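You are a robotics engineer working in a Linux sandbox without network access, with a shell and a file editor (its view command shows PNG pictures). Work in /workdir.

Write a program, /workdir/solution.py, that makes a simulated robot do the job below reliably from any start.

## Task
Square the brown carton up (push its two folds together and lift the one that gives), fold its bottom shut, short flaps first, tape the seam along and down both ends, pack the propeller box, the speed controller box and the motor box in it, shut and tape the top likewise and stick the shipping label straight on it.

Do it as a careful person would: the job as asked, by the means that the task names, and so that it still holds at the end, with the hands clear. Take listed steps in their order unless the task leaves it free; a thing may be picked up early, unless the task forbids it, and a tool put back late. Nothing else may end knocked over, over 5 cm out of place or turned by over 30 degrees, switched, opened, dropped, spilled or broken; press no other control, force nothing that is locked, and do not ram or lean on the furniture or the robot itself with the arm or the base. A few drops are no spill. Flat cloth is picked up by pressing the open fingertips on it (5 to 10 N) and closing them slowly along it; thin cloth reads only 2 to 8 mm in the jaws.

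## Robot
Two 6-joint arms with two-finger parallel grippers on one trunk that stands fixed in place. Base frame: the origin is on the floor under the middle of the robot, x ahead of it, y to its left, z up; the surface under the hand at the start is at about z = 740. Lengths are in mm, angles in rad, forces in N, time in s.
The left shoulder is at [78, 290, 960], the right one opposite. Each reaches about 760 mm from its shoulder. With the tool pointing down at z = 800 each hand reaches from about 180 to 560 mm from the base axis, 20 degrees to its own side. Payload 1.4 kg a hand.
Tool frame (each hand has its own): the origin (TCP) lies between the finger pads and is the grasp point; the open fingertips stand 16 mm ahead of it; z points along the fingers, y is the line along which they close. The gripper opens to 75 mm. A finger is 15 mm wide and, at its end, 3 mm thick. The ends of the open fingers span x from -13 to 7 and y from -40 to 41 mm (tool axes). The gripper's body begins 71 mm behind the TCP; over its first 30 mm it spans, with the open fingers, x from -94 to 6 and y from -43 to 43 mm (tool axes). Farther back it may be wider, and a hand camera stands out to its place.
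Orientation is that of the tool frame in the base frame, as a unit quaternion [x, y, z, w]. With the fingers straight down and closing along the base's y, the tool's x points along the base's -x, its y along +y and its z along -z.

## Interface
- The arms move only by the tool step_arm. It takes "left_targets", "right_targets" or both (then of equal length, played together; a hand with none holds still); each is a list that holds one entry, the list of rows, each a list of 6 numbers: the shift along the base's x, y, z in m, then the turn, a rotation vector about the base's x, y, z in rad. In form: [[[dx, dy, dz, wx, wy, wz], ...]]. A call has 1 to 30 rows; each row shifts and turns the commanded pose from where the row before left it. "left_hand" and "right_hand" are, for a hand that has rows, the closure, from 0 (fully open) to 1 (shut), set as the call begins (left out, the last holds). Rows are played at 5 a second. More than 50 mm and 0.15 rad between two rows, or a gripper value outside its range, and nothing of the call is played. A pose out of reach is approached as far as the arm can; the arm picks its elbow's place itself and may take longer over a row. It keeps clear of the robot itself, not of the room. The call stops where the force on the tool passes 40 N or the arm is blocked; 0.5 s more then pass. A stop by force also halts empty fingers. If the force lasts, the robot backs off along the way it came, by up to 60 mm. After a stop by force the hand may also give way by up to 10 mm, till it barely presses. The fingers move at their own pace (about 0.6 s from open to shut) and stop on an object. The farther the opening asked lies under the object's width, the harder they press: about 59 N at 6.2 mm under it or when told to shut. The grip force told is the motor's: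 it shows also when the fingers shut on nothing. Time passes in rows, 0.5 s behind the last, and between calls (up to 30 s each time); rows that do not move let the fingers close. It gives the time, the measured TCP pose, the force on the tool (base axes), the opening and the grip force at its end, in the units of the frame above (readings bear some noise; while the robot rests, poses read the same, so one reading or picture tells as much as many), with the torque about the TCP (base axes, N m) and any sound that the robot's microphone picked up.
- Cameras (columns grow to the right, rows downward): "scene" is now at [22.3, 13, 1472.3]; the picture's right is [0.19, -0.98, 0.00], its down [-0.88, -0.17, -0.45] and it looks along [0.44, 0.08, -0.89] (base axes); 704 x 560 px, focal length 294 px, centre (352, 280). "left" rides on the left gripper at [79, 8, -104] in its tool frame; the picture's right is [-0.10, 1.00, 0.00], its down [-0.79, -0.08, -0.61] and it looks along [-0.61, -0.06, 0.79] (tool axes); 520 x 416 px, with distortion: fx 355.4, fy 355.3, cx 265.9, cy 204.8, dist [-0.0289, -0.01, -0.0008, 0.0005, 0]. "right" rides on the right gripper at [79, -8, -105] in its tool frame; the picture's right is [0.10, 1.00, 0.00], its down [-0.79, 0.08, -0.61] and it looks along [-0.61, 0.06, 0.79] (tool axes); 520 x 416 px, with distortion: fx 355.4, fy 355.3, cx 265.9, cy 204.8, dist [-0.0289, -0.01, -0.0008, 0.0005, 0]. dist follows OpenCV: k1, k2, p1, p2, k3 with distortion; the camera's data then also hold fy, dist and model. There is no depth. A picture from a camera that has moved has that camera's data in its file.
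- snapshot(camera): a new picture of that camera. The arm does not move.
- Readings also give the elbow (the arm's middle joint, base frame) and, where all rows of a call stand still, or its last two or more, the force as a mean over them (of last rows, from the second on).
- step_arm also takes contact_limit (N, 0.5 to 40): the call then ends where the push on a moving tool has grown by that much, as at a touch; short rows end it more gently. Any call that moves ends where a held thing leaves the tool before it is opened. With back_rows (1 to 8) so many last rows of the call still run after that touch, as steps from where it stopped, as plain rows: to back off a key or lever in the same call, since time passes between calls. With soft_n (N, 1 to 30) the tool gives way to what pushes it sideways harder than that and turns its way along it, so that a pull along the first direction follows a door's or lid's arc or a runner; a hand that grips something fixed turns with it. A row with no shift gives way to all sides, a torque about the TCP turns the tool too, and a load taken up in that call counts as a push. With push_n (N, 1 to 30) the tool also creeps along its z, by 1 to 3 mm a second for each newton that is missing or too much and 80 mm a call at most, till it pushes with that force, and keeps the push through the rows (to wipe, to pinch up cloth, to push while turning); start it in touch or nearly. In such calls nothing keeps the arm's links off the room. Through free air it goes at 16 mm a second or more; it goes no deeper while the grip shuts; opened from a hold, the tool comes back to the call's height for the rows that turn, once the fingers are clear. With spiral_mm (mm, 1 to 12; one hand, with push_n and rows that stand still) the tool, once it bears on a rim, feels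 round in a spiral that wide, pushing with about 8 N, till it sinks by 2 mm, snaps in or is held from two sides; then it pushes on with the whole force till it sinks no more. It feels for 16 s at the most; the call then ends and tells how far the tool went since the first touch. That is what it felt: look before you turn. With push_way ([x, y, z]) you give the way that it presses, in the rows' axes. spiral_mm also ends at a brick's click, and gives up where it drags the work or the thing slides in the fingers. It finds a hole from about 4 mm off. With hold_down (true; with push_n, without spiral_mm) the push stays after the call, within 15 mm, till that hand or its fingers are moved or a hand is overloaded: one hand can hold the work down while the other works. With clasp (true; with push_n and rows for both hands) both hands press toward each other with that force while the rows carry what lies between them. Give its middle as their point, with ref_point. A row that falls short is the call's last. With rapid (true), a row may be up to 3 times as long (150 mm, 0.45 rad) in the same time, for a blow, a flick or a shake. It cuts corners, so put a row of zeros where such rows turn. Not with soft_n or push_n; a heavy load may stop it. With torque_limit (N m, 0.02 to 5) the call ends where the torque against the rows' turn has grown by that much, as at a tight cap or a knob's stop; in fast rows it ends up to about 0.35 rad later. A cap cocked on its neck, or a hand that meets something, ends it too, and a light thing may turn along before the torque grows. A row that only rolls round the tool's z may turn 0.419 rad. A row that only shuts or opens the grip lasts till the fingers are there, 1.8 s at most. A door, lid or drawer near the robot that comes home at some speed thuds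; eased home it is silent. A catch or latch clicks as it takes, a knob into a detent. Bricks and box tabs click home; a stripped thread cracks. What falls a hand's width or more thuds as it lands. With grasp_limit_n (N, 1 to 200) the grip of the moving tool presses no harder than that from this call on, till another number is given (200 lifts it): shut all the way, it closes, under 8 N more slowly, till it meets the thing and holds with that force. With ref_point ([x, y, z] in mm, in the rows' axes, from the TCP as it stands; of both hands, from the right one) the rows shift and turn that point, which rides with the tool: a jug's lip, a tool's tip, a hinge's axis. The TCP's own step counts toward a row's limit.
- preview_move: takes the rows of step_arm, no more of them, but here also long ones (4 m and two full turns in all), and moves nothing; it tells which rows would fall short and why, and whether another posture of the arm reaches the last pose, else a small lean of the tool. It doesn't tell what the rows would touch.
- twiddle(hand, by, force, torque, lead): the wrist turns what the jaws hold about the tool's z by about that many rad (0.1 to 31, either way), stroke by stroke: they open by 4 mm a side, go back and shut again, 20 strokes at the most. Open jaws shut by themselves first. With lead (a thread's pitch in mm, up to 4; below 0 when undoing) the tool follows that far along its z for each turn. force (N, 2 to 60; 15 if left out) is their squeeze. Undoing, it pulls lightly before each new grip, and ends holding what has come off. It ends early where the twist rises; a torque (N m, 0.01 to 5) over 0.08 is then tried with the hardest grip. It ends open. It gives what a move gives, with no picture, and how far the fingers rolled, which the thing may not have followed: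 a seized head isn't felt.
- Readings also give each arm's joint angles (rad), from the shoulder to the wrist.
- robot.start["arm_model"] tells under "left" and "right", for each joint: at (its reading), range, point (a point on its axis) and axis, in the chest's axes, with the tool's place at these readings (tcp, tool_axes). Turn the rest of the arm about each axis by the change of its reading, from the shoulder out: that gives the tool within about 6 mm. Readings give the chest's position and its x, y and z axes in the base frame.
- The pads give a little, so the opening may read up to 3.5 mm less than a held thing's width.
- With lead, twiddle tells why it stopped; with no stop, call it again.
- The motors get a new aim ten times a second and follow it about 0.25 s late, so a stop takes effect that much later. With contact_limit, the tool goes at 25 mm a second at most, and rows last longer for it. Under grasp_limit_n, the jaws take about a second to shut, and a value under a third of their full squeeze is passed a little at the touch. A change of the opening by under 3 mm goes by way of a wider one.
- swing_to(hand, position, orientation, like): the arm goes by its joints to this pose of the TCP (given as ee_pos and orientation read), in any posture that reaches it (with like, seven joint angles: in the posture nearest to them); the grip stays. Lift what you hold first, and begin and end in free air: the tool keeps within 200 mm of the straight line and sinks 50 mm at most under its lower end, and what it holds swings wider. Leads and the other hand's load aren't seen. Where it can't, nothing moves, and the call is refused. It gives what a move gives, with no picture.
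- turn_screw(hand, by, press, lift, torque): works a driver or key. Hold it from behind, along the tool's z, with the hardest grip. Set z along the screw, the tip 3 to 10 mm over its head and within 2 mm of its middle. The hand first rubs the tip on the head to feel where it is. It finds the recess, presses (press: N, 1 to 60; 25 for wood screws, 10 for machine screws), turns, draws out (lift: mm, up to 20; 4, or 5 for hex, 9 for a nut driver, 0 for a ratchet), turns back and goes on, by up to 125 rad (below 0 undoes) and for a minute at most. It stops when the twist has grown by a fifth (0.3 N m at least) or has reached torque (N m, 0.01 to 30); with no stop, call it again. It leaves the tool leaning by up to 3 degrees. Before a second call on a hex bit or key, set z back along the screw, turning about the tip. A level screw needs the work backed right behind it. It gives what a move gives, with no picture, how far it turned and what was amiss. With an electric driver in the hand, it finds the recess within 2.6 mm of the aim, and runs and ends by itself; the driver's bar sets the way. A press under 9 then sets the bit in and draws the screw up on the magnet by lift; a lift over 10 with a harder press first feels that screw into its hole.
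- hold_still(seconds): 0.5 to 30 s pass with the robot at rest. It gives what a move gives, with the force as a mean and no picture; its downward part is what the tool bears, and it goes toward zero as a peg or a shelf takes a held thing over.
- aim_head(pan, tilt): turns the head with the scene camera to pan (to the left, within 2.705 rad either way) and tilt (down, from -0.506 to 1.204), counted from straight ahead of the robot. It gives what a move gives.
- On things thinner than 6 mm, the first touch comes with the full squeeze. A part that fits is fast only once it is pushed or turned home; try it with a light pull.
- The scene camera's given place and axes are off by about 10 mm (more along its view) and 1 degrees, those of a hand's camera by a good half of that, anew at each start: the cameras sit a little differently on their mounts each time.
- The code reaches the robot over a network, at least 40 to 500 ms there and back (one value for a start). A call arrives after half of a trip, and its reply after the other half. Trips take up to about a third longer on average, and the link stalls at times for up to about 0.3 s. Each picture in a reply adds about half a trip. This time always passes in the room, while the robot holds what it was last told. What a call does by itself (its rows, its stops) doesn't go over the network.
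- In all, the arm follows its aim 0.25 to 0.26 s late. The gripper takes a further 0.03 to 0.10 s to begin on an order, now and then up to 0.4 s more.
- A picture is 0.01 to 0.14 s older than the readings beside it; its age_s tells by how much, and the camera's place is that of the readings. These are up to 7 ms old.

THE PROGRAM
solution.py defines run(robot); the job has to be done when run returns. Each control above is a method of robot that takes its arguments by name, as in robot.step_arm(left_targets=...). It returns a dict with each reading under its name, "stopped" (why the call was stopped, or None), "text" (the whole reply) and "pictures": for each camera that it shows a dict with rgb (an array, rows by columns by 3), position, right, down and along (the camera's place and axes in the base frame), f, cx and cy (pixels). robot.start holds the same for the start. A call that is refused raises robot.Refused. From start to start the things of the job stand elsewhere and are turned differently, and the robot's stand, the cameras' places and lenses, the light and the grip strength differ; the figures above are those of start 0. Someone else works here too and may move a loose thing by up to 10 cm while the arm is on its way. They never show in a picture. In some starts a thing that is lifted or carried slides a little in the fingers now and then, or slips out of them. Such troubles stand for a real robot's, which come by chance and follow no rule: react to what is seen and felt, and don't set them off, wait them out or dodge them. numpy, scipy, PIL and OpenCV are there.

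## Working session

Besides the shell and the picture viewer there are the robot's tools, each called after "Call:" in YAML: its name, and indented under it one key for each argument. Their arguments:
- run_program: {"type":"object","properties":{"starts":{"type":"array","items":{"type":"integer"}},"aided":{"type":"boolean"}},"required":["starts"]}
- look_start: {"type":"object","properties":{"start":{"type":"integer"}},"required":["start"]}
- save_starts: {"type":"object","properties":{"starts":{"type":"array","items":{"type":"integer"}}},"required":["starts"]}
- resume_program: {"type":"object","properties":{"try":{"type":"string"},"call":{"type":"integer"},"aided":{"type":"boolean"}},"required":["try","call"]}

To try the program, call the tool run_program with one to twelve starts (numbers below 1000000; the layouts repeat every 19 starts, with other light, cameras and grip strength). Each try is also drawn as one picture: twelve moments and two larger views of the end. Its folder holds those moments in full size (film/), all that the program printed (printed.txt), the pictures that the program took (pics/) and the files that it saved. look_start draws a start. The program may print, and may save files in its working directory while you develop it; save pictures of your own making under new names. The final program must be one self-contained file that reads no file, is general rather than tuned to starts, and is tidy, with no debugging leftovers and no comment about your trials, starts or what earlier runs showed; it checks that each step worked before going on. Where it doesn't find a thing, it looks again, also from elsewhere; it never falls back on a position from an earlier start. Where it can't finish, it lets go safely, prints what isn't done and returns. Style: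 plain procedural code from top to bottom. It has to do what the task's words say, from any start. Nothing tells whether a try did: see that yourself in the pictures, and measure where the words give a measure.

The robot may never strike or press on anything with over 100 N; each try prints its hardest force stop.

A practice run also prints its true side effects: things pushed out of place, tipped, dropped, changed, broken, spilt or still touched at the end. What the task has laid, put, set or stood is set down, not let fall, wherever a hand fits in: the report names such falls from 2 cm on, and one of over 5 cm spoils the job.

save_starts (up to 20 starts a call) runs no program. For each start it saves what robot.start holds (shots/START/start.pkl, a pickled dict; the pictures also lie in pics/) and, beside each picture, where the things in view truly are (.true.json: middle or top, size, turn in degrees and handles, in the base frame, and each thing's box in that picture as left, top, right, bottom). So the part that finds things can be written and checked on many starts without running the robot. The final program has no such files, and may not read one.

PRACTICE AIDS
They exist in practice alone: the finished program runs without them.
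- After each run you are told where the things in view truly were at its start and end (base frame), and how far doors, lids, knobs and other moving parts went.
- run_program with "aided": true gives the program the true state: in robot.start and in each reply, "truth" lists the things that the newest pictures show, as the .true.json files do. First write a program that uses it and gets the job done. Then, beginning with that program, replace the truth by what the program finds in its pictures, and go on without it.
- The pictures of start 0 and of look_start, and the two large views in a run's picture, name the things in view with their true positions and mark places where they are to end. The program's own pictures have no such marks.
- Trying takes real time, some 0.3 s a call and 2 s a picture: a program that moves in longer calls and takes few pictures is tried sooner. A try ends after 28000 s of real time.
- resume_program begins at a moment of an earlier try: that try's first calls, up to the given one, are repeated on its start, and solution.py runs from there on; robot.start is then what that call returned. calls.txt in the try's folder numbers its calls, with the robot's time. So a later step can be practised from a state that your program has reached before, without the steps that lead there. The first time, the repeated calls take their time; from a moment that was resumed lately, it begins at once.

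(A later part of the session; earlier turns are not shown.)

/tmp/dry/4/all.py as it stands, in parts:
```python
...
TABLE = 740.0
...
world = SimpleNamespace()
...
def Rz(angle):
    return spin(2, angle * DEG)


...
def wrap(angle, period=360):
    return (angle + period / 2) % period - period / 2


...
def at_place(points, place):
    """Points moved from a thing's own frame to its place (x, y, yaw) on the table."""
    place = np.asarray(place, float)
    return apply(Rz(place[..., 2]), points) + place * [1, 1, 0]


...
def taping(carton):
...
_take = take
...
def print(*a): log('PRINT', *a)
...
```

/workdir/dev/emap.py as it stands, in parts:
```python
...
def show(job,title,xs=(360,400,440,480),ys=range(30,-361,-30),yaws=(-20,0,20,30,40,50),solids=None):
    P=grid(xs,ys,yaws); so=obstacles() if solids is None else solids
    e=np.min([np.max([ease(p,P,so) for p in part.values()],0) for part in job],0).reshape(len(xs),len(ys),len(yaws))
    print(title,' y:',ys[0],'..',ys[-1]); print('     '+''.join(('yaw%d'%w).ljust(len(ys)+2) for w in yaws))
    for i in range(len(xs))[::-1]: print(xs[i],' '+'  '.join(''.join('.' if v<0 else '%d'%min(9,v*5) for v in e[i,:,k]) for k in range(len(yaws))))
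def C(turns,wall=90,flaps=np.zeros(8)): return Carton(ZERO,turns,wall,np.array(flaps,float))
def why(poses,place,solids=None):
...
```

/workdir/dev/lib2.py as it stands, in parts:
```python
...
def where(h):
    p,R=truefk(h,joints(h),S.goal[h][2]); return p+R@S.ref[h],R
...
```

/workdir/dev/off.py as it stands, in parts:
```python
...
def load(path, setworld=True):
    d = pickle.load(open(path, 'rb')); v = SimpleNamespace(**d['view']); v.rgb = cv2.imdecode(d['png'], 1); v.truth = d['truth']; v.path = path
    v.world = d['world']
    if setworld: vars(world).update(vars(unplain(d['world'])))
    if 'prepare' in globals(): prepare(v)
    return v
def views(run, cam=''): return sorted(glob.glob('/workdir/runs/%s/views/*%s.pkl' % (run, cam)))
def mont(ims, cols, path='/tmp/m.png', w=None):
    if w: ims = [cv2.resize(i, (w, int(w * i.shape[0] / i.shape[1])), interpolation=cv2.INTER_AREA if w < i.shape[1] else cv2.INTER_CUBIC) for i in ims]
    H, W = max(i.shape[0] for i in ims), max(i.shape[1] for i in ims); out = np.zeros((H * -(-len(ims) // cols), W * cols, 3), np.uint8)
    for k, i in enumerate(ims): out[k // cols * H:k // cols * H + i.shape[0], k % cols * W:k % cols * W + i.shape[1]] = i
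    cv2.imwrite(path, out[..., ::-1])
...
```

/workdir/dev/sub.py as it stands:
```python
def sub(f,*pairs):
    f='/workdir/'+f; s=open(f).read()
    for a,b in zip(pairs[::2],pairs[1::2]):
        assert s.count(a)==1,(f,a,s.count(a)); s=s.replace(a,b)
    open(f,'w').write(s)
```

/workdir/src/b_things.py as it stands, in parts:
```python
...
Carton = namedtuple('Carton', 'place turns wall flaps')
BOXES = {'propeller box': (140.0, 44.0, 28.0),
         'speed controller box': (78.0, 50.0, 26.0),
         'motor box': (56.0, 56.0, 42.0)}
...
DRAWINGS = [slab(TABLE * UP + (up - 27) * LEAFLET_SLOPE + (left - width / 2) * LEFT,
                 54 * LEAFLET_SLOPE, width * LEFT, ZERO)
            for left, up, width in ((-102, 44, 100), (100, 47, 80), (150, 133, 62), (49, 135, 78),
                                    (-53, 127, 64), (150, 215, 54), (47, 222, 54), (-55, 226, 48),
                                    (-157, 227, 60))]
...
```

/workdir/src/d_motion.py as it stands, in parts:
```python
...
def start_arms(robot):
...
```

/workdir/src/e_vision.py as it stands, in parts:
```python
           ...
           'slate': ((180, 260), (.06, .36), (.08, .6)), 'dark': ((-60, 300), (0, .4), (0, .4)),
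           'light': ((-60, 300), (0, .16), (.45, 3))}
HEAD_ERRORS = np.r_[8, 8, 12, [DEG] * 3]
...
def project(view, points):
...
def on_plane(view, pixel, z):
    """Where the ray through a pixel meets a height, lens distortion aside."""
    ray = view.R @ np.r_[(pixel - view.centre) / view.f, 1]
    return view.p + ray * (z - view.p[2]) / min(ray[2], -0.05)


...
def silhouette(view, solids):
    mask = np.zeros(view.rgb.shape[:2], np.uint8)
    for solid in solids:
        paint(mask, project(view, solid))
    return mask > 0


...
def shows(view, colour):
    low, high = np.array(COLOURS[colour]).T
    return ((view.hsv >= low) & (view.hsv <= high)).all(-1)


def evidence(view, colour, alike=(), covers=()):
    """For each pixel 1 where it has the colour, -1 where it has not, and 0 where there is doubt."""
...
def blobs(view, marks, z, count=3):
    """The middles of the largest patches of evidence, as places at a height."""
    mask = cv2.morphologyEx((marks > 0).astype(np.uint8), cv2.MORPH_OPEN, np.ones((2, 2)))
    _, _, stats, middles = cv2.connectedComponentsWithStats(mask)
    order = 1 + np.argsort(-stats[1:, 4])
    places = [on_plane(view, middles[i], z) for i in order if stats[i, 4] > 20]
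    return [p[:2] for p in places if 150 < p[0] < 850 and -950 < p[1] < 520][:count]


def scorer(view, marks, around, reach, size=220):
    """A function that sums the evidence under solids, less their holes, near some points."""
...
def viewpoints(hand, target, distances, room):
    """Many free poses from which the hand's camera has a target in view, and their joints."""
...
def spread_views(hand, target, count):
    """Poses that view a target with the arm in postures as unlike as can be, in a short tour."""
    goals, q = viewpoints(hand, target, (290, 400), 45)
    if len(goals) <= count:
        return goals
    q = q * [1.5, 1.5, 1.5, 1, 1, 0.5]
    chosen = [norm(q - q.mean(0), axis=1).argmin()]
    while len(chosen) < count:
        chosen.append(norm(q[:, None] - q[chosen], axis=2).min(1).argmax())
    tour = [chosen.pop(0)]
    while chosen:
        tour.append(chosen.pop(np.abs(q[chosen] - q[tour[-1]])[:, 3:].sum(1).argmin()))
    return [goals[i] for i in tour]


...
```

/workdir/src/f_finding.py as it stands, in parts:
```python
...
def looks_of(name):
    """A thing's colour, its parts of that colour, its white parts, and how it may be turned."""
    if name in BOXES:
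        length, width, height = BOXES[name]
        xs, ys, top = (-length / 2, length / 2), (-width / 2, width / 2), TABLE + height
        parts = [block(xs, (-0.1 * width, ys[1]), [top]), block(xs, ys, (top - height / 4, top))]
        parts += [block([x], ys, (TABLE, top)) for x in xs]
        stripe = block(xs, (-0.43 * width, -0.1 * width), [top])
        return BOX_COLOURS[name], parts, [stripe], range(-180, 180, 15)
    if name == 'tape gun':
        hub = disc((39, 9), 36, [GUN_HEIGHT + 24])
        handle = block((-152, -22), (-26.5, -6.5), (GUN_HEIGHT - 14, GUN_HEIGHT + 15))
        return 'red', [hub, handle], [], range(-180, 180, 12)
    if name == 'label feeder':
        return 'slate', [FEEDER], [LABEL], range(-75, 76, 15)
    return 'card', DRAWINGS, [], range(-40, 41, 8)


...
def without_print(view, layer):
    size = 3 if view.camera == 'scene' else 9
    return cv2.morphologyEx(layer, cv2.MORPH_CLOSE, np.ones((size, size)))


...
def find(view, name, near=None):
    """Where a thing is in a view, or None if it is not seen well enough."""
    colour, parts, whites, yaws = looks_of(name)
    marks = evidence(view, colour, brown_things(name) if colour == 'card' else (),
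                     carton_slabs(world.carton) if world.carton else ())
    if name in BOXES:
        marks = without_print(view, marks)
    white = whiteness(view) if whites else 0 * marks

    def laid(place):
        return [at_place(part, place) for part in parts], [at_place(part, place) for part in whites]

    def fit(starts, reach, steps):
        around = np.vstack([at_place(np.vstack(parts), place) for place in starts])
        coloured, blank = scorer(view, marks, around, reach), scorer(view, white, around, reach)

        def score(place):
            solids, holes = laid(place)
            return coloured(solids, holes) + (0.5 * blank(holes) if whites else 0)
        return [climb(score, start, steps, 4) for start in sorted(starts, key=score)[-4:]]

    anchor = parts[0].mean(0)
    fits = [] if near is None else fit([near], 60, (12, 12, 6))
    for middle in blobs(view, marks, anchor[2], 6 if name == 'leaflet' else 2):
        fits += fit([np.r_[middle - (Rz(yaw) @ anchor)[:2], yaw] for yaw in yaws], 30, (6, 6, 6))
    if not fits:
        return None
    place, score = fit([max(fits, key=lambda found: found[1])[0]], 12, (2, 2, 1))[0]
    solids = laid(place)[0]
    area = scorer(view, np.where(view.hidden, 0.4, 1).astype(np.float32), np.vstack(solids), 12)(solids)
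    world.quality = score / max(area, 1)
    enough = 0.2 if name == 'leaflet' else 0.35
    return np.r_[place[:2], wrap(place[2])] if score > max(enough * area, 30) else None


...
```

View /tmp/m.png

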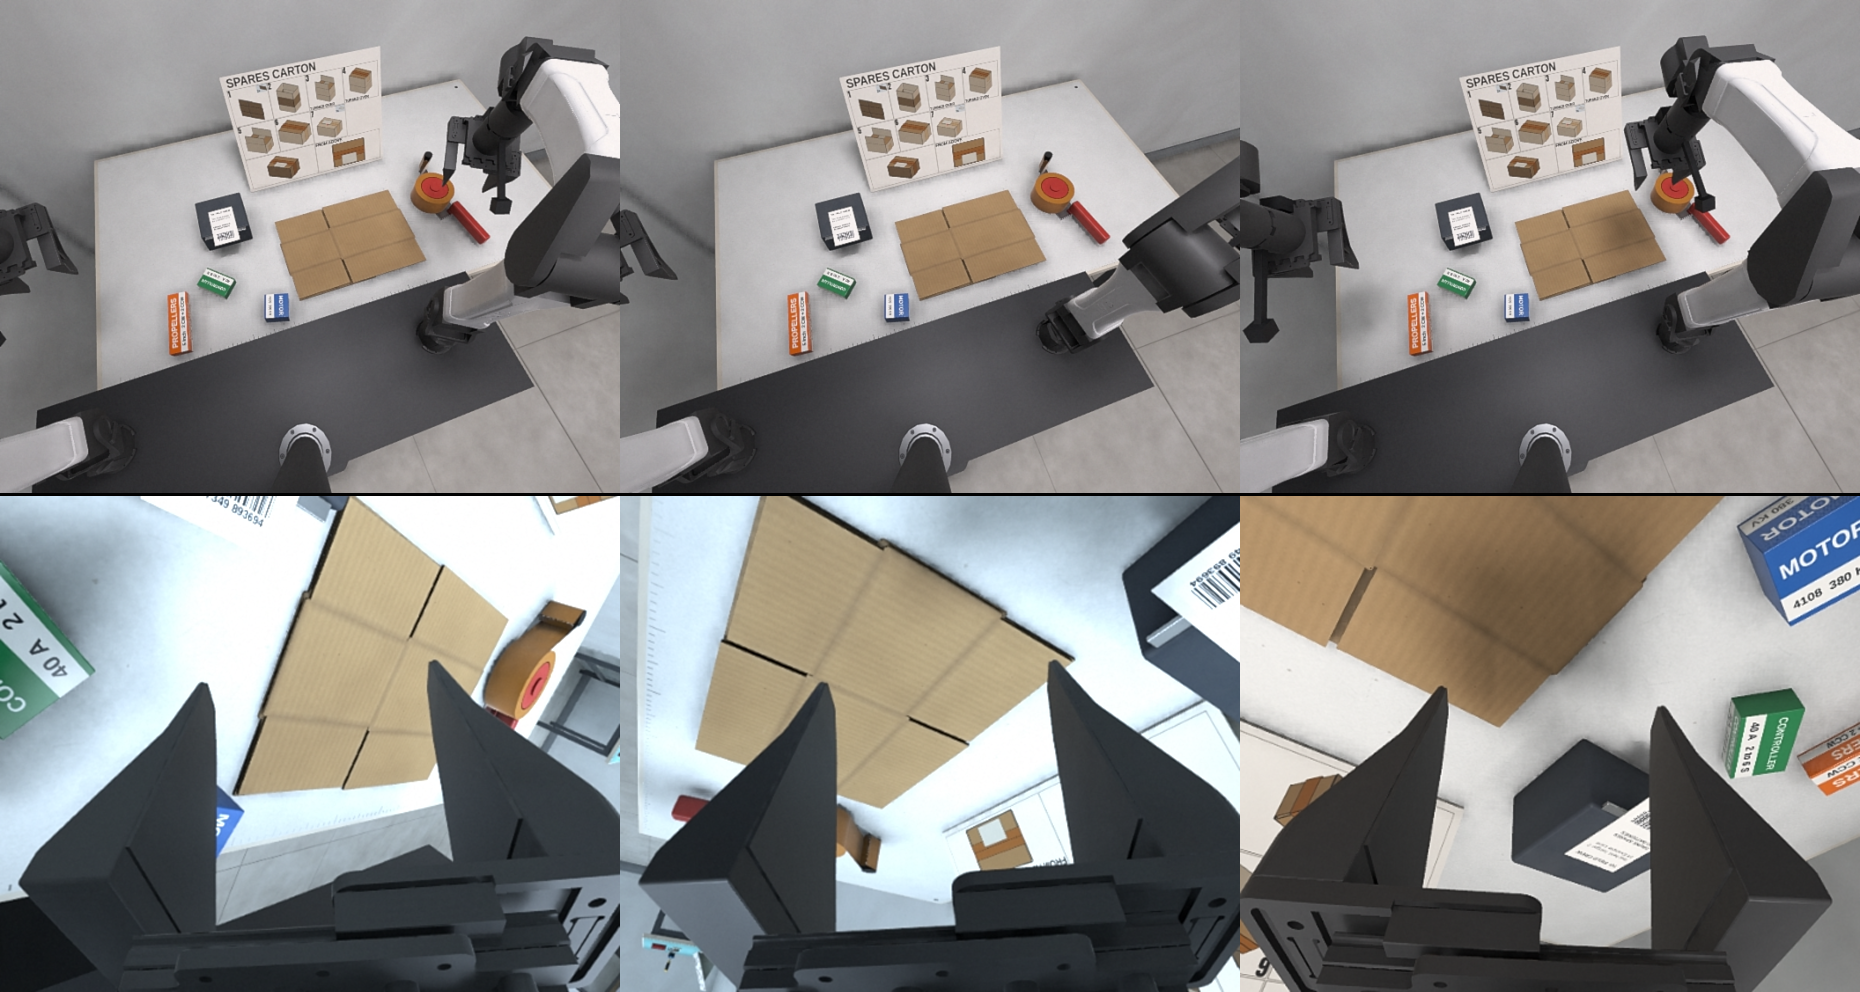

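```bash
cd /workdir && cat > /tmp/w4.py <<'E'
exec(open('/workdir/dev/off.py').read())
v=load(views('046_start13')[3])
def crop(im,x0,y0,x1,y1,k): return cv2.resize(im[y0:y1,x0:x1],None,fx=k,fy=k,interpolation=cv2.INTER_NEAREST)
def ev(c): return np.dstack([(evidence(v,c)*127+128).astype(np.uint8)]*3)
im=v.rgb.copy()
for d in DRAWINGS: cv2.polylines(im,[cv2.convexHull(project(v,at_place(d,np.array([622,-232,1.]))).astype(np.int32))],True,(255,0,0))
mont([crop(im,240,40,450,230,3),crop(ev('card'),240,40,450,230,3),crop(v.rgb,285,320,345,375,10),crop(ev('blue'),285,320,345,375,10)],4)
print(v.hsv[335:362:3,300:330:3,0].round()); print((v.hsv[335:362:3,300:330:3,1]*100).round()); print((v.hsv[335:362:3,300:330:3,2]*100).round())
for x,y in ((287,122),(328,105),(330,146),(295,160),(370,95),(408,90),(322,190),(395,170)): print(v.hsv[y,x].round(2))
E
python3 /tmp/w4.py
```

```text
[[226. 240.  26. 208. 222. 219. 222. 219. 218. 222.]
 [224. 231.  43. 216. 219. 219. 220. 220. 218. 222.]
 [225. 230.   4. 218. 219. 220. 222. 220. 219. 221.]
 [225. 221.  32. 217. 218. 219. 220. 219. 218. 221.]
 [226. 236.  29. 198. 218. 219. 219. 218. 219. 221.]
 [225. 235.   7. 210. 219. 219. 224. 220. 219. 221.]
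 [224. 226.  30. 227. 219. 219. 223. 222. 220. 220.]
 [226. 232.  43. 251. 219. 220. 221. 220. 219. 221.]
 [224. 233.  34. 231. 219. 220. 221. 220. 220. 222.]]
[[15.  2.  1.  1. 49. 54. 32. 50. 58. 23.]
 [22.  2.  1.  1. 55. 58. 13. 46. 60. 27.]
 [23.  2.  1.  1. 54. 55. 15. 41. 59. 33.]
 [25.  2.  1.  1. 54. 57. 20. 44. 58. 36.]
 [26.  2.  1.  1. 52. 57. 31. 40. 56. 37.]
 [25.  2.  2.  1. 50. 54. 22. 33. 54. 38.]
 [27.  2.  2.  1. 48. 53. 18. 33. 53. 36.]
 [26.  2.  1.  1. 47. 52. 18. 28. 51. 36.]
 [26.  2.  1.  1. 41. 48. 45. 45. 43. 32.]]
[[ 83. 122. 123. 126.  76.  81.  92.  86.  88.  95.]
 [ 81. 126.  98. 127.  81.  83. 129.  87.  90.  91.]
 [ 78. 127. 100. 126.  82.  85. 119.  94.  89.  82.]
 [ 77. 126. 113. 127.  83.  86. 116.  90.  91.  81.]
 [ 76. 126.  92. 127.  84.  88. 104.  98.  90.  83.]
 [ 74. 126.  80. 126.  83.  86. 100. 104.  89.  80.]
 [ 73. 125.  98. 125.  84.  86. 103.  92.  90.  83.]
 [ 72. 123.  88. 124.  82.  86. 119. 109.  89.  84.]
 [ 73. 127. 125. 126.  81.  83.  80.  79.  82.  72.]]
[27.8  0.4  0.5]
[33.1  0.2  0.7]
[29.   0.5  0.8]
[35.7  0.2  0.8]
[33.2  0.2  0.7]
[33.9  0.2  0.8]
[30.5  0.3  0.6]
[27.2  0.6  0.7]
```

View /tmp/m.png

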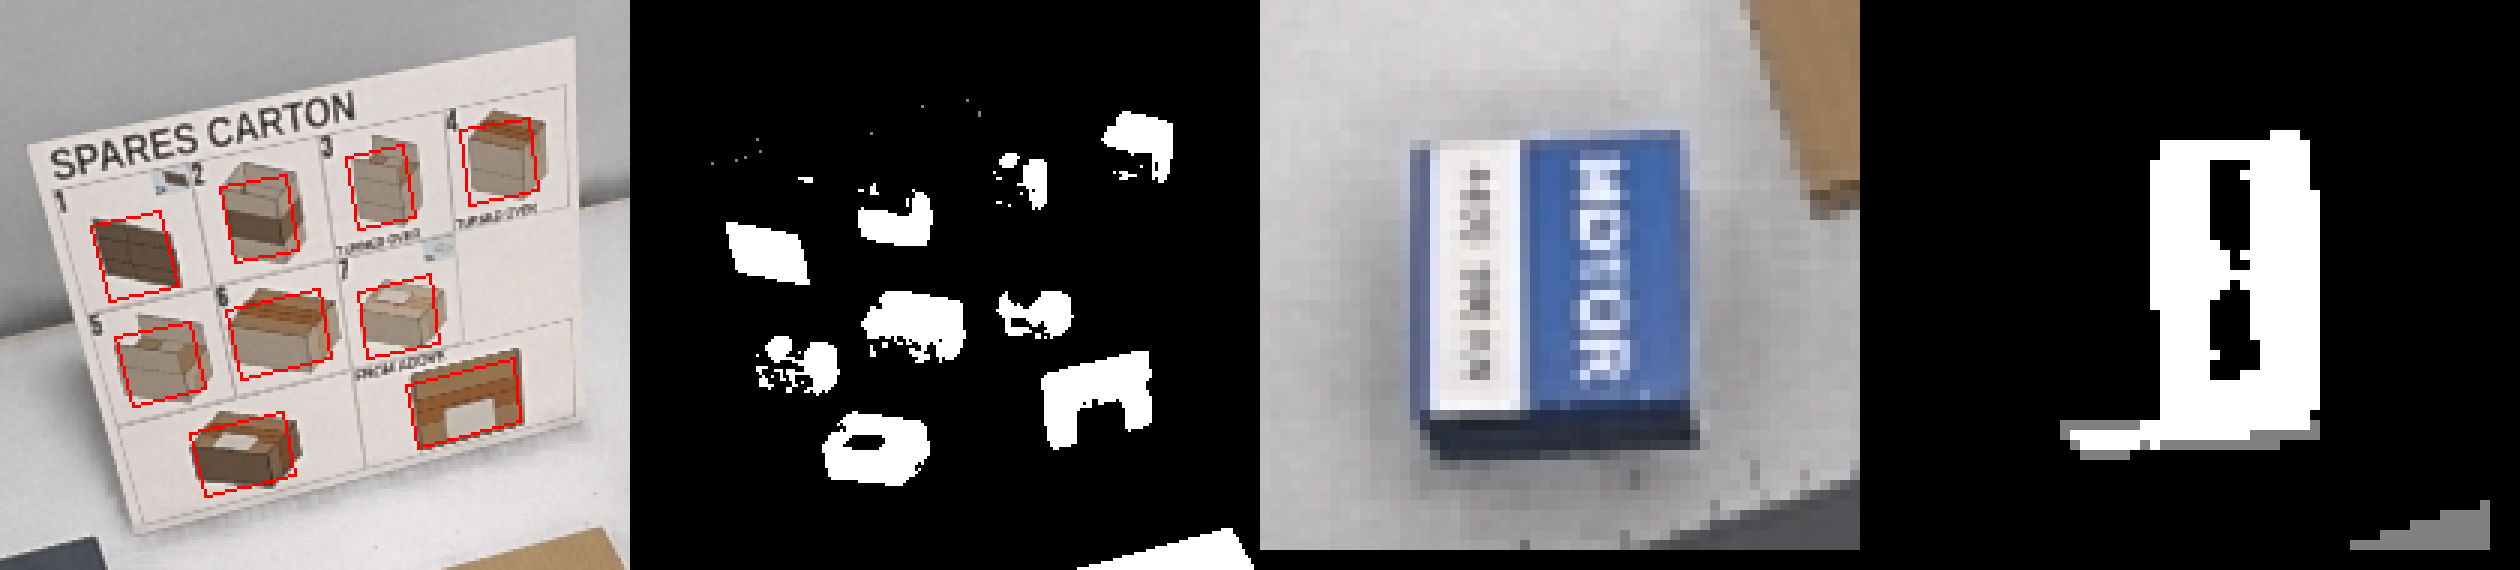

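Call:
save_starts:
  starts: [19,20,21,22,23,24,25,26,27,28,29,30,31,32,33,34,35,36,37,38]

```text
shots/19: start.pkl, pics/000_scene.true.json, pics/000_right.true.json, pics/000_left.true.json
shots/20: start.pkl, pics/000_scene.true.json, pics/000_right.true.json, pics/000_left.true.json
shots/21: start.pkl, pics/000_scene.true.json, pics/000_right.true.json, pics/000_left.true.json
shots/22: start.pkl, pics/000_scene.true.json, pics/000_right.true.json, pics/000_left.true.json
shots/23: start.pkl, pics/000_scene.true.json, pics/000_right.true.json, pics/000_left.true.json
shots/24: start.pkl, pics/000_scene.true.json, pics/000_right.true.json, pics/000_left.true.json
shots/25: start.pkl, pics/000_scene.true.json, pics/000_right.true.json, pics/000_left.true.json
shots/26: start.pkl, pics/000_scene.true.json, pics/000_right.true.json, pics/000_left.true.json
shots/27: start.pkl, pics/000_scene.true.json, pics/000_right.true.json, pics/000_left.true.json
shots/28: start.pkl, pics/000_scene.true.json, pics/000_right.true.json, pics/000_left.true.json
shots/29: start.pkl, pics/000_scene.true.json, pics/000_right.true.json, pics/000_left.true.json
shots/30: start.pkl, pics/000_scene.true.json, pics/000_right.true.json, pics/000_left.true.json
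shots/31: start.pkl, pics/000_scene.true.json, pics/000_right.true.json, pics/000_left.true.json
shots/32: start.pkl, pics/000_scene.true.json, pics/000_right.true.json, pics/000_left.true.json
shots/33: start.pkl, pics/000_scene.true.json, pics/000_right.true.json, pics/000_left.true.json
shots/34: start.pkl, pics/000_scene.true.json, pics/000_right.true.json, pics/000_left.true.json
shots/35: start.pkl, pics/000_scene.true.json, pics/000_right.true.json, pics/000_left.true.json
shots/36: start.pkl, pics/000_scene.true.json, pics/000_right.true.json, pics/000_left.true.json
shots/37: start.pkl, pics/000_scene.true.json, pics/000_right.true.json, pics/000_left.true.json
shots/38: start.pkl, pics/000_scene.true.json, pics/000_right.true.json, pics/000_left.true.json
```

```bash
cd /workdir && cat > /tmp/ed.py <<'E'
exec(open('dev/sub.py').read())
sub('src/e_vision.py',"""           'light': ((-60, 300), (0, .16), (.45, 3))}""","""           'light': ((-60, 300), (0, .16), (.45, 3)), 'drawn': ((20, 48), (.11, .85), (.08, 2))}""")
sub('src/f_finding.py',"return 'card', DRAWINGS","return 'drawn', DRAWINGS","if colour == 'card' else","if colour == 'drawn' else","size = 3 if view.camera == 'scene' else 9","size = 5 if view.camera == 'scene' else 9",
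"""    enough = 0.2 if name == 'leaflet' else 0.35
""","","max(enough * area, 30)","max(0.3 * area, 30)")
E
python3 /tmp/ed.py
cat > dev/fq.py <<'E'
"""finder quality on saved starts (scene picture at the start)"""
exec(open('/workdir/dev/off.py').read()); import json
L=pickle.load(open('/workdir/dev/layouts.pkl','rb'))
names=['tape gun','leaflet','label feeder',*BOXES]
for s in map(int,sys.argv[1:]):
    st=pickle.load(open('/workdir/shots/%d/start.pkl'%s,'rb'))
    class R:
        start=st
        def snapshot(s,camera): return st
    world.places, world.carton, world.maybe = {}, None, []; world.head_errors=np.zeros(6); start_arms(R()); v=_take('scene')
    pl,cp=L[s%19]; world.carton=Carton(cp,0,2.,np.zeros(8)); o=[]
    for n in names:
        world.quality=0; p=find(v,n); parts=[at_place(x,pl[n]) for x in looks_of(n)[1]]; m=silhouette(v,parts); hid=(m&v.hidden).sum()/max(m.sum(),1)
        if p is not None and n=='tape gun': world.places[n]=p
        e='  --      ' if p is None else '%3.0f %4.0f'%(norm((p-pl[n])[:2]),wrap(p[2]-pl[n][2]))+('! ' if norm((p-pl[n])[:2])>45 or abs(wrap(p[2]-pl[n][2]))>7 else '  ')
        o.append('%s %.2f h%2.0f %s'%(n[:3],world.quality,100*hid,e))
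    print('%2d'%s,'|'.join(o))
E
export OMP_NUM_THREADS=1; (python3 dev/fq.py $(seq 0 18) > /tmp/a.txt & python3 dev/fq.py $(seq 19 38) > /tmp/b.txt; wait); cat /tmp/a.txt /tmp/b.txt
```

```text
 0 tap 0.51 h62  31   54! |lea 0.43 h63  31   -1  |lab 0.04 h56   --      |pro 0.76 h 0  30    0  |spe 0.65 h25  31   -0  |mot 0.62 h 0  26   -0  
 1 tap 0.71 h 0  13   -0  |lea 0.76 h 0  23   -0  |lab 0.15 h99   --      |pro 0.57 h44   4  180! |spe 0.55 h28  10   -1  |mot 0.52 h 0   9    2  
 2 tap 0.53 h13   3    1  |lea 0.68 h21  13    0  |lab 0.39 h 0  10    2  |pro 0.60 h 0  10   -0  |spe 0.45 h 0  13   -1  |mot 0.50 h 0  10    2  
 3 tap -0.22 h77   --      |lea 0.49 h57  12    2  |lab 0.35 h50  14    2  |pro 0.62 h47   9   -0  |spe 0.63 h78   7    3  |mot 0.54 h 0   3    2  
 4 tap 0.86 h40  21   -1  |lea 0.72 h11  35   -1  |lab 0.45 h 0  31    0  |pro 0.66 h 0  29    0  |spe 0.50 h 0  28    0  |mot 0.54 h 0  26   -2  
 5 tap 0.81 h63  16   -1  |lea 0.73 h30  34    0  |lab 0.31 h79 109   91! |pro 0.78 h 9  25  177! |spe 0.58 h 0  19    1  |mot 0.53 h 0  20    1  
 6 tap 0.60 h68   8  -12! |lea 0.70 h20  16    0  |lab 0.43 h 1  10    0  |pro 0.59 h21  10    0  |spe 0.51 h 0  10   -0  |mot 0.55 h 0  10   -0  
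 7 tap 0.66 h38  14    1  |lea 0.72 h25  18   -1  |lab 0.51 h 0   9    0  |pro 0.71 h 0   8   -0  |spe 0.47 h 0   8    0  |mot 0.54 h 3   9   -1  
 8 tap 0.76 h22   7    0  |lea -0.02 h67   --      |lab 0.50 h16  14    2  |pro 0.56 h 4  16 -168! |spe 0.51 h 0  15    1  |mot 0.53 h 0  13    4  
 9 tap 0.97 h26   6    1  |lea 0.48 h71   8   -1  |lab 0.53 h 0   9   -0  |pro 0.71 h 0  11    2  |spe 0.58 h 0  12    2  |mot 0.57 h 0   7    1  
10 tap 0.77 h 3  15   -0  |lea 0.67 h11   4    0  |lab 0.19 h73   --      |pro 0.74 h23   6   -2  |spe 0.62 h 0   9   -2  |mot 0.64 h21   7   -0  
11 tap 0.31 h38  84  153! |lea 0.14 h17   --      |lab 0.28 h41   --      |pro -0.07 h98   --      |spe 0.35 h69   7    2  |mot 0.51 h 0   6    2  
12 tap 0.92 h19   6    1  |lea 0.71 h10   9    0  |lab 0.31 h60  11   -2  |pro 0.61 h15   7    1  |spe 0.55 h 0  10    2  |mot 0.54 h 0   7   -2  
13 tap 0.47 h58  29   -2  |lea 0.01 h41   --      |lab 0.46 h 0  21    2  |pro 0.65 h 0  16    2  |spe 0.48 h 0  18    0  |mot 0.48 h 0  19    1  
14 tap 0.21 h58   --      |lea 0.80 h 0  40    0  |lab 0.39 h 0  42   -1  |pro 0.59 h 0  43   -0  |spe 0.46 h 0  39   -1  |mot 0.51 h 0  38   -1  
15 tap 0.67 h37  17    1  |lea 0.75 h36  24   -0  |lab 0.34 h16  27    1  |pro 0.60 h44  31    0  |spe 0.45 h 0  24    0  |mot 0.45 h 0  19   -1  
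16 tap 0.85 h 0  18    1  |lea -0.04 h22   --      |lab 0.61 h 0  17   -0  |pro 0.71 h 0  17   -0  |spe 0.57 h 0  18    1  |mot 0.62 h 0  18    2  
17 tap 0.80 h52  12    1  |lea 0.02 h47   --      |lab 0.11 h50   --      |pro 0.55 h49  17 -167! |spe 0.61 h32  26    0  |mot 0.18 h 9   --      
18 tap 0.96 h17  25   -1  |lea 0.64 h43  55    1! |lab 0.00 h99   --      |pro 0.69 h 0  22    0  |spe 0.69 h15  18   -0  |mot 0.63 h 0  15    0  
19 tap 1.46 h61  35    0  |lea 0.40 h60  35    4  |lab 0.55 h29  13    0  |pro 0.73 h 0  14    0  |spe 0.85 h25  16   -0  |mot 0.70 h 0  19    0  
20 tap 0.77 h 0  14    1  |lea 0.77 h 0   9   -0  |lab 0.26 h76   --      |pro 0.73 h 0  15    0  |spe 0.69 h13  15   -0  |mot 0.67 h 0  13    1  
21 tap 0.67 h32  21    0  |lea 0.48 h57  16    0  |lab 0.59 h 0  15    1  |pro 0.66 h 0  15    0  |spe 0.58 h 0  14   -0  |mot 0.59 h 0  14    1  
22 tap 1.11 h25  19   -1  |lea 0.71 h45  26    2  |lab 0.47 h 0  16   -1  |pro 0.64 h 0  15    0  |spe 0.59 h 0  17    0  |mot 0.59 h 0  14    1  
23 tap 0.90 h25   7    1  |lea 0.72 h35  11    0  |lab 0.11 h96   --      |pro 0.71 h15   5    0  |spe 0.73 h25   6   -0  |mot 0.54 h 0   6    1  
24 tap 0.82 h35  14    0  |lea 0.76 h 7  24    1  |lab 0.33 h 0  17    1  |pro 0.71 h 0  15   -0  |spe 0.56 h 0  14    2  |mot 0.56 h 0  15    1  
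25 tap 0.80 h54  16   -2  |lea 0.24 h61   --      |lab 0.34 h 0  12   -1  |pro 0.56 h20  12    0  |spe 0.35 h 0  14    0  |mot 0.46 h 0  14    2  
26 tap 0.73 h35  26    1  |lea 0.73 h 1  40   -1  |lab 0.52 h 0  26    0  |pro 0.64 h 0  23    0  |spe 0.46 h 0  24    1  |mot 0.48 h 2  22   -1  
27 tap 0.82 h14  12    1  |lea 0.31 h80  20    1  |lab 0.57 h35   8    4  |pro 0.70 h 0   6    0  |spe 0.63 h 0   2    1  |mot 0.60 h 0   4    2  
28 tap 1.08 h48  11   -2  |lea 0.27 h49   --      |lab 0.09 h93   --      |pro 0.66 h34  13   -1  |spe 0.72 h 0  14   -0  |mot 0.72 h 0   9   -2  
29 tap 0.86 h 0  35    0  |lea 0.50 h34  37    3  |lab 0.20 h80   --      |pro 0.59 h26  35  179! |spe 0.58 h 0  18   -0  |mot 0.44 h38  18    1  
30 tap 0.68 h39   8    1  |lea -0.03 h19   --      |lab 0.65 h 0  11   -0  |pro 0.70 h 0  13    0  |spe 0.60 h 0  13   -0  |mot 0.21 h 0   --      
31 tap 0.60 h38  31    5  |lea 0.73 h20  33   -1  |lab 0.16 h55   --      |pro 0.39 h98 485  -24! |spe 0.59 h 0  26    1  |mot 1.04 h61  27    1  
32 tap 0.88 h 9  19    0  |lea 0.63 h47  31    3  |lab 0.22 h47   --      |pro 0.65 h 1  35    0  |spe 0.47 h 0  30   -1  |mot 0.53 h 0  27   -1  
33 tap 0.71 h 1   6    0  |lea 0.71 h19   4   -2  |lab 0.46 h 0  13    1  |pro 0.64 h 0  13   -0  |spe 0.53 h 0  11    0  |mot 0.54 h 0   7    1  
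34 tap 0.86 h 8  18   -1  |lea 0.63 h39  36   -3  |lab 0.48 h 0  23    0  |pro 0.68 h 0  17    1  |spe 0.55 h 0  16    0  |mot 0.59 h 0  16    1  
35 tap 0.28 h49   --      |lea 0.24 h58   --      |lab 0.48 h 0   2    0  |pro 0.62 h 0   1   -1  |spe 0.51 h 0   3   -1  |mot 0.56 h 0   4    2  
36 tap 1.11 h44  18   -0  |lea 0.03 h45   --      |lab 0.58 h 3  18   -0  |pro 0.82 h13  13   -0  |spe 0.58 h 0  11   -1  |mot 0.24 h 0   --      
37 tap 0.91 h57   8    1  |lea 0.77 h 7  15    0  |lab 0.00 h99   --      |pro 0.65 h 0   4   -1  |spe 0.60 h14   4   -0  |mot 0.54 h 0   2    0  
38 tap 0.69 h49   1    1  |lea -0.60 h60   --      |lab 0.43 h 3  12    2  |pro 0.61 h 0  11    1  |spe 0.61 h25  16    1  |mot 0.52 h 0   9    1  
```

```bash
cd /workdir && cat > /tmp/w4.py <<'E'
exec(open('/workdir/dev/off.py').read())
ims=[]
for s in (11,16,30,13,36,38):
    st=pickle.load(open('/workdir/shots/%d/start.pkl'%s,'rb'))
    class R:
        start=st
        def snapshot(s,camera): return st
    world.places, world.carton, world.maybe = {}, None, []; world.head_errors=np.zeros(6); start_arms(R()); v=_take('scene')
    e=np.dstack([shows(v,'drawn'),shows(v,'slate'),shows(v,'blue')]).astype(np.uint8)*200; e[v.hidden]+=40
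    ims+=[v.rgb[:420,100:],e[:420,100:]]
mont(ims,4,w=480)
E
python3 /tmp/w4.py
```

```text
(no output)
```

View /tmp/m.png

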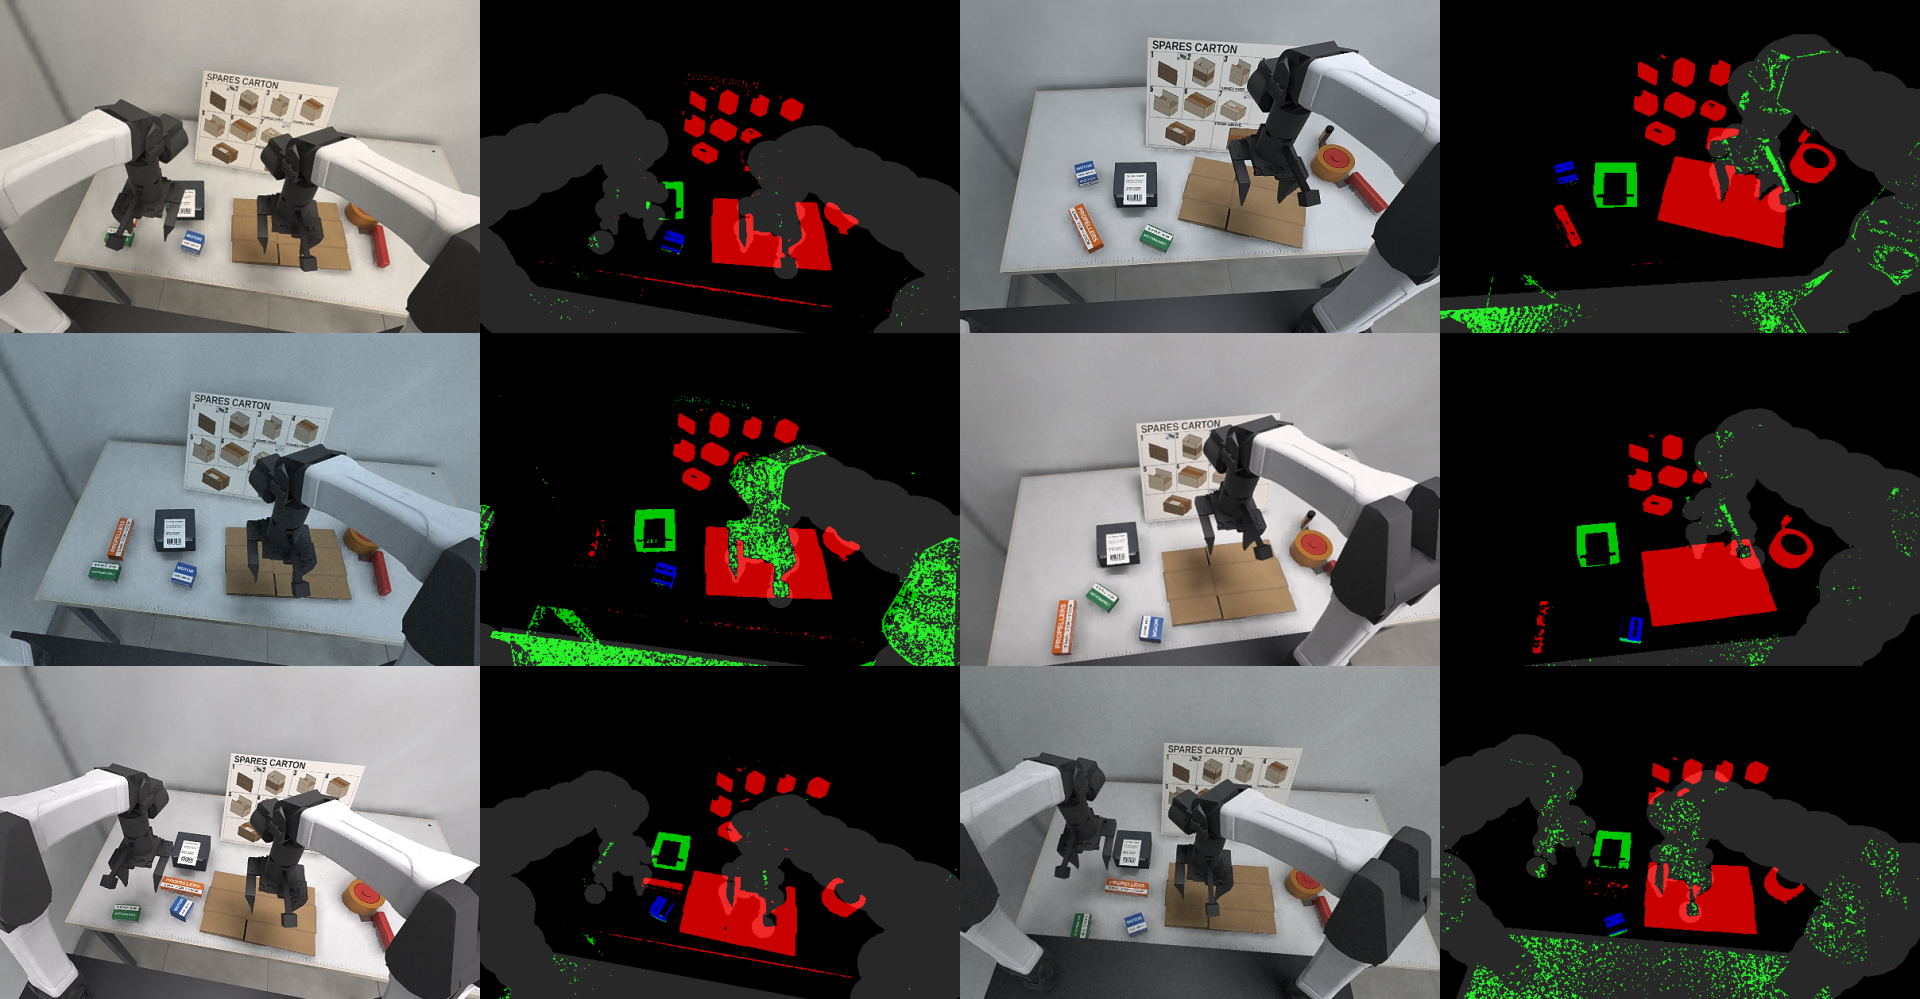

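```bash
cd /workdir && cat > /tmp/ed.py <<'E'
exec(open('dev/sub.py').read())
sub('src/f_finding.py','''    anchor = parts[0].mean(0)
    fits = [] if near is None else fit([near], 60, (12, 12, 6))
    for middle in blobs(view, marks, anchor[2], 6 if name == 'leaflet' else 2):
        fits += fit([np.r_[middle - (Rz(yaw) @ anchor)[:2], yaw] for yaw in yaws], 30, (6, 6, 6))
''','''    anchors = [part.mean(0) for part in parts]
    fits = [] if near is None else fit([near], 60, (12, 12, 6))
    for patches in zip(*[blobs(view, marks, anchor[2], 4 if name == 'leaflet' else 2) for anchor in anchors]):
        fits += fit([np.r_[middle - (Rz(yaw) @ anchor)[:2], yaw]
                     for middle, anchor in zip(patches, anchors) for yaw in yaws], 30, (6, 6, 6))
''')
sub('src/e_vision.py','''    places = [on_plane(view, middles[i], z) for i in order if stats[i, 4] > 20]
    return [p[:2] for p in places if 150 < p[0] < 850 and -950 < p[1] < 520][:count]
''','''    places = [(on_plane(view, middles[i], z), on_plane(view, middles[i], TABLE + 60))
              for i in order if stats[i, 4] > 20]
    return [p[:2] for p, low in places if 150 < low[0] < 950 and -950 < low[1] < 520][:count]
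''')
E
python3 /tmp/ed.py
export OMP_NUM_THREADS=1; (time python3 dev/fq.py $(seq 0 18) > /tmp/a.txt & python3 dev/fq.py $(seq 19 38) > /tmp/b.txt; wait); cat /tmp/a.txt /tmp/b.txt | grep -- '--\|!'
```

```text
 0 tap 0.51 h62  31   54! |lea 0.43 h63  31   -0  |lab 0.04 h56   --      |pro 0.76 h 0  29   -0  |spe 0.66 h25  31   -0  |mot 0.62 h 0  26   -0  
 1 tap 0.71 h 0  13   -0  |lea 0.76 h 0  22    0  |lab 0.15 h99   --      |pro 0.72 h44   6   -0  |spe 0.55 h28  10   -0  |mot 0.52 h 0   9    2  
 3 tap -0.01 h77   --      |lea 0.49 h57  10    2  |lab 0.35 h50  14    2  |pro 0.62 h47  10   -0  |spe 0.63 h78   7    2  |mot 0.54 h 0   3    2  
 5 tap 0.81 h63  16   -1  |lea 0.73 h30  34   -1  |lab 0.31 h79 109   91! |pro 0.86 h 9  23   -0  |spe 0.57 h 0  19    1  |mot 0.53 h 0  20    1  
 6 tap 0.60 h68   8  -12! |lea 0.70 h20  17    0  |lab 0.43 h 1  10    0  |pro 0.59 h21  10    0  |spe 0.51 h 0  10   -0  |mot 0.55 h 0  10    0  
10 tap 0.77 h 3  15   -0  |lea 0.67 h11   2   -1  |lab 0.19 h73   --      |pro 0.74 h23   4   -2  |spe 0.62 h 0   9   -1  |mot 0.65 h21   7    2  
11 tap 0.66 h38   7    0  |lea 0.67 h17  19    1  |lab 0.28 h41   --      |pro 0.10 h98   --      |spe 0.35 h69   7    1  |mot 0.51 h 0   6    3  
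14 tap 0.34 h58 218 -179! |lea 0.80 h 0  39   -1  |lab 0.39 h 0  42   -1  |pro 0.59 h 0  43   -1  |spe 0.46 h 0  39    0  |mot 0.51 h 0  38    1  
17 tap 0.80 h52  13    2  |lea 0.63 h47  18    0  |lab 0.11 h50   --      |pro 0.62 h49  24    0  |spe 0.62 h32  26    1  |mot 0.63 h 9  22    2  
18 tap 0.96 h17  25   -0  |lea 0.63 h43  52   -0! |lab 0.00 h99   --      |pro 0.69 h 0  22   -0  |spe 0.70 h15  18    1  |mot 0.63 h 0  15    1  
20 tap 0.77 h 0  14    1  |lea 0.77 h 0  10    0  |lab 0.26 h76   --      |pro 0.73 h 0  15   -1  |spe 0.69 h13  15   -0  |mot 0.68 h 0  13    1  
23 tap 0.90 h25   7    1  |lea 0.72 h35  11    0  |lab 0.11 h96   --      |pro 0.71 h15   6    0  |spe 0.73 h25   6   -1  |mot 0.54 h 0   6    1  
28 tap 1.09 h48  11   -2  |lea 0.63 h49  16   -4  |lab 0.09 h93   --      |pro 0.66 h34  13   -1  |spe 0.72 h 0  14    0  |mot 0.72 h 0   8   -0  
29 tap 0.86 h 0  35    0  |lea 0.50 h34  32    2  |lab 0.20 h80   --      |pro 0.69 h26  20    0  |spe 0.58 h 0  18   -0  |mot 0.44 h38  17    1  
31 tap 0.60 h38  31    5  |lea 0.73 h20  32   -1  |lab 0.16 h55   --      |pro 0.19 h98   --      |spe 0.58 h 0  27    1  |mot 1.04 h61  27   -0  
32 tap 0.88 h 9  19    0  |lea 0.63 h47  26    0  |lab 0.22 h47   --      |pro 0.65 h 1  36    0  |spe 0.47 h 0  30   -2  |mot 0.53 h 0  27   -2  
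35 tap 0.22 h49   --      |lea 0.55 h58   6    1  |lab 0.48 h 0   2    0  |pro 0.62 h 0   1   -1  |spe 0.51 h 0   3   -2  |mot 0.57 h 0   4    2  
37 tap 0.91 h57   8    1  |lea 0.77 h 7  14   -0  |lab 0.00 h99   --      |pro 0.64 h 0   3   -0  |spe 0.60 h14   4   -0  |mot 0.54 h 0   2    0  
real	0m39.932s
user	0m39.286s
sys	0m0.116s
```

```bash
cd /workdir && cat > /tmp/ed.py <<'E'
exec(open('dev/sub.py').read())
sub('src/f_finding.py','''    solids = laid(place)[0]
    area = scorer(view, np.where(view.hidden, 0.4, 1).astype(np.float32), np.vstack(solids), 12)(solids)
''','''    solids, holes = laid(place)
    size = scorer(view, np.ones_like(marks), np.vstack(solids), 12)
    area = size(solids, holes) + 0.25 * size(holes)
''',"max(0.3 * area, 30)","max(0.35 * area, 30)")
sub('src/e_vision.py','''    goals, q = viewpoints(hand, target, (290, 400), 45)
''','''    for farthest in (400, 470, 540):
        goals, q = viewpoints(hand, target, (290, farthest), 45)
        if len(goals) > 2 * count:
            break
''')
E
python3 /tmp/ed.py
cat > /tmp/w5.py <<'E'
exec(open('/workdir/dev/off.py').read()); exec(open('/workdir/dev/emap.py').read())
L=pickle.load(open('/workdir/dev/layouts.pkl','rb'))
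I=C(1); U=C(3,90,[90]*4+[0]*4)
for s in (6,9,0):
    world.places={'leaflet':L[s][0]['leaflet']}
    for n,c in (('inv',I),('up',U)): show(taping(c),'tape %s layout %d'%(n,s),(400,420,440,460,480),range(0,-331,-30),(30,35,40,45,50))
world.places={}
why(taping(U)[0][None][:-1],(430,-170,42)); print(); why(taping(I)[0][None][:-1],(430,-170,42))
E
python3 /tmp/w5.py
```

```text
tape inv layout 6  y: 0 .. -330
     yaw30         yaw35         yaw40         yaw45         yaw50         
480  ............  ............  ............  ............  ............
460  ............  ............  ............  ............  ............
440  ............  ............  ..1232211...  .33322110...  4433221.....
420  ............  .....014....  ..2444444...  022244444...  00034444....
400  ............  ...133444...  .00003444...  ....12344...  ...000342...
tape up layout 6  y: 0 .. -330
     yaw30         yaw35         yaw40         yaw45         yaw50         
480  ............  ............  ............  ............  ............
460  ............  ............  ............  ........0...  ............
440  ...00.......  .22232211...  0....21101..  ......100...  .......0....
420  ..123310....  .244444442..  1222222221..  000..0000...  ......00....
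400  ..2222222...  .0000000000.  ............  ............  ............
tape inv layout 9  y: 0 .. -330
     yaw30         yaw35         yaw40         yaw45         yaw50         
480  ............  ............  ............  .010........  ............
460  ............  ............  .....111....  .2421111....  333311......
440  ............  ............  ..1234441...  .34444440...  4444444.....
420  ............  .....014....  ..2444444...  022244444...  00034444....
400  ............  ...133444...  .00003444...  ....12344...  ...000342...
tape up layout 9  y: 0 .. -330
     yaw30         yaw35         yaw40         yaw45         yaw50         
480  ............  ............  ............  ............  ............
460  ............  .1122101....  ............  ............  ............
440  ...00.......  .24444442...  2333222221..  000.........  ............
420  ..123310....  .244444442..  1222222221..  000000000...  00000000....
400  ..2222222...  .0000000000.  ............  ............  ............
tape inv layout 0  y: 0 .. -330
     yaw30         yaw35         yaw40         yaw45         yaw50         
480  ............  ............  .....0......  .000000.....  ............
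460  ............  ............  .....141....  .2444444....  444444......
440  ............  ............  ..1234441...  .34444440...  4444444.....
420  ............  .....014....  ..2444444...  022244444...  00034444....
400  ............  ...133444...  .00003444...  ....12344...  ...000342...
tape up layout 0  y: 0 .. -330
     yaw30         yaw35         yaw40         yaw45         yaw50         
480  ............  ..0.........  .......0....  ........0...  ............
460  ............  .1132101....  222222344...  .......22...  ............
440  ...00.......  .24444442...  2444444441..  222222221...  00000001....
420  ..123310....  .244444442..  1222222221..  000000000...  00000000....
400  ..2222222...  .0000000000.  ............  ............  ............
0 l m0.58 J5 0.78 aimJ5 0.88 gap 137(#38) aimfix 130 self 223 | r m0.37 J4 0.37 aimJ3 0.37 gap 11(#11) aimfix 21 self 133 | arms 37 91
1 l m0.85 J3 1.38 aimJ4 1.24 gap 117(#21) aimfix 88 self 231 | r m0.39 J5 0.39 aimJ5 0.25 gap 153(#53) aimfix 154 self 240 | arms 174 249
2 l m0.58 J5 0.78 aimJ5 0.88 gap 137(#38) aimfix 130 self 223 | r m0.44 J3 0.44 aimJ3 0.46 gap 30(#21) aimfix 41 self 155 | arms 35 95
3 l m0.58 J5 0.78 aimJ5 0.88 gap 137(#38) aimfix 130 self 223 | r m0.31 J3 0.31 aimJ3 0.32 gap 61(#21) aimfix 79 self 134 | arms 18 74
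4 l m0.62 J4 1.07 aimJ4 1.07 gap 126(#34) aimfix 126 self 225 | r m0.45 J5 0.45 aimJ5 0.42 gap 167(#53) aimfix 169 self 237 | arms 205 207
5 l m0.85 J3 1.38 aimJ4 1.24 gap 117(#21) aimfix 88 self 231 | r m0.38 J5 0.38 aimJ5 0.34 gap 148(#53) aimfix 150 self 240 | arms 192 250
6 l m0.85 J3 1.38 aimJ4 1.24 gap 117(#21) aimfix 88 self 231 | r m0.75 J5 0.75 aimJ5 0.75 gap 183(#53) aimfix 183 self 210 | arms 88 128
7 l m0.52 J5 0.78 aimJ5 0.78 gap 143(#38) aimfix 143 self 222 | r m0.75 J5 0.75 aimJ5 0.75 gap 183(#53) aimfix 183 self 210 | arms 99 130
8 l m0.58 J5 0.78 aimJ5 0.88 gap 137(#38) aimfix 130 self 223 | r m0.52 J3 0.52 aimJ3 0.50 gap 158(#21) aimfix 136 self 151 | arms 39 104
9 l m0.58 J5 0.78 aimJ5 0.88 gap 137(#38) aimfix 130 self 223 | r m0.39 J3 0.39 aimJ3 0.38 gap 79(#21) aimfix 69 self 139 | arms 16 83

0 l m0.45 J5 0.78 aimJ4 0.77 gap 146(#38) aimfix 139 self 213 | r m0.47 J3 0.47 aimJ3 0.47 gap 47(#41) aimfix 51 self 130 | arms 37 98
1 l m0.69 J4 1.16 aimJ4 1.00 gap 125(#34) aimfix 94 self 217 | r m0.39 J5 0.39 aimJ5 0.25 gap 161(#53) aimfix 163 self 235 | arms 174 228
2 l m0.45 J5 0.78 aimJ4 0.77 gap 146(#38) aimfix 139 self 213 | r m0.60 J3 0.60 aimJ3 0.62 gap 50(#41) aimfix 50 self 158 | arms 35 78
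3 l m0.45 J5 0.78 aimJ4 0.77 gap 146(#38) aimfix 139 self 213 | r m0.50 J3 0.50 aimJ3 0.52 gap 102(#21) aimfix 117 self 146 | arms 18 76
4 l m0.38 J4 0.80 aimJ4 0.80 gap 126(#34) aimfix 126 self 209 | r m0.41 J5 0.45 aimJ5 0.42 gap 167(#53) aimfix 169 self 229 | arms 182 185
5 l m0.69 J4 1.16 aimJ4 1.00 gap 125(#34) aimfix 94 self 217 | r m0.38 J5 0.38 aimJ5 0.34 gap 155(#53) aimfix 158 self 237 | arms 192 229
6 l m0.69 J4 1.16 aimJ4 1.00 gap 125(#34) aimfix 94 self 217 | r m0.75 J5 0.75 aimJ5 0.75 gap 182(#53) aimfix 182 self 226 | arms 88 123
7 l m0.35 J4 0.72 aimJ4 0.72 gap 148(#38) aimfix 148 self 210 | r m0.75 J5 0.75 aimJ5 0.75 gap 182(#53) aimfix 182 self 226 | arms 99 130
8 l m0.45 J5 0.78 aimJ4 0.77 gap 146(#38) aimfix 139 self 213 | r m0.78 J3 0.78 aimJ3 0.76 gap 165(#53) aimfix 166 self 165 | arms 39 103
9 l m0.45 J5 0.78 aimJ4 0.77 gap 146(#38) aimfix 139 self 213 | r m0.59 J3 0.59 aimJ3 0.58 gap 84(#37) aimfix 84 self 148 | arms 16 86
```

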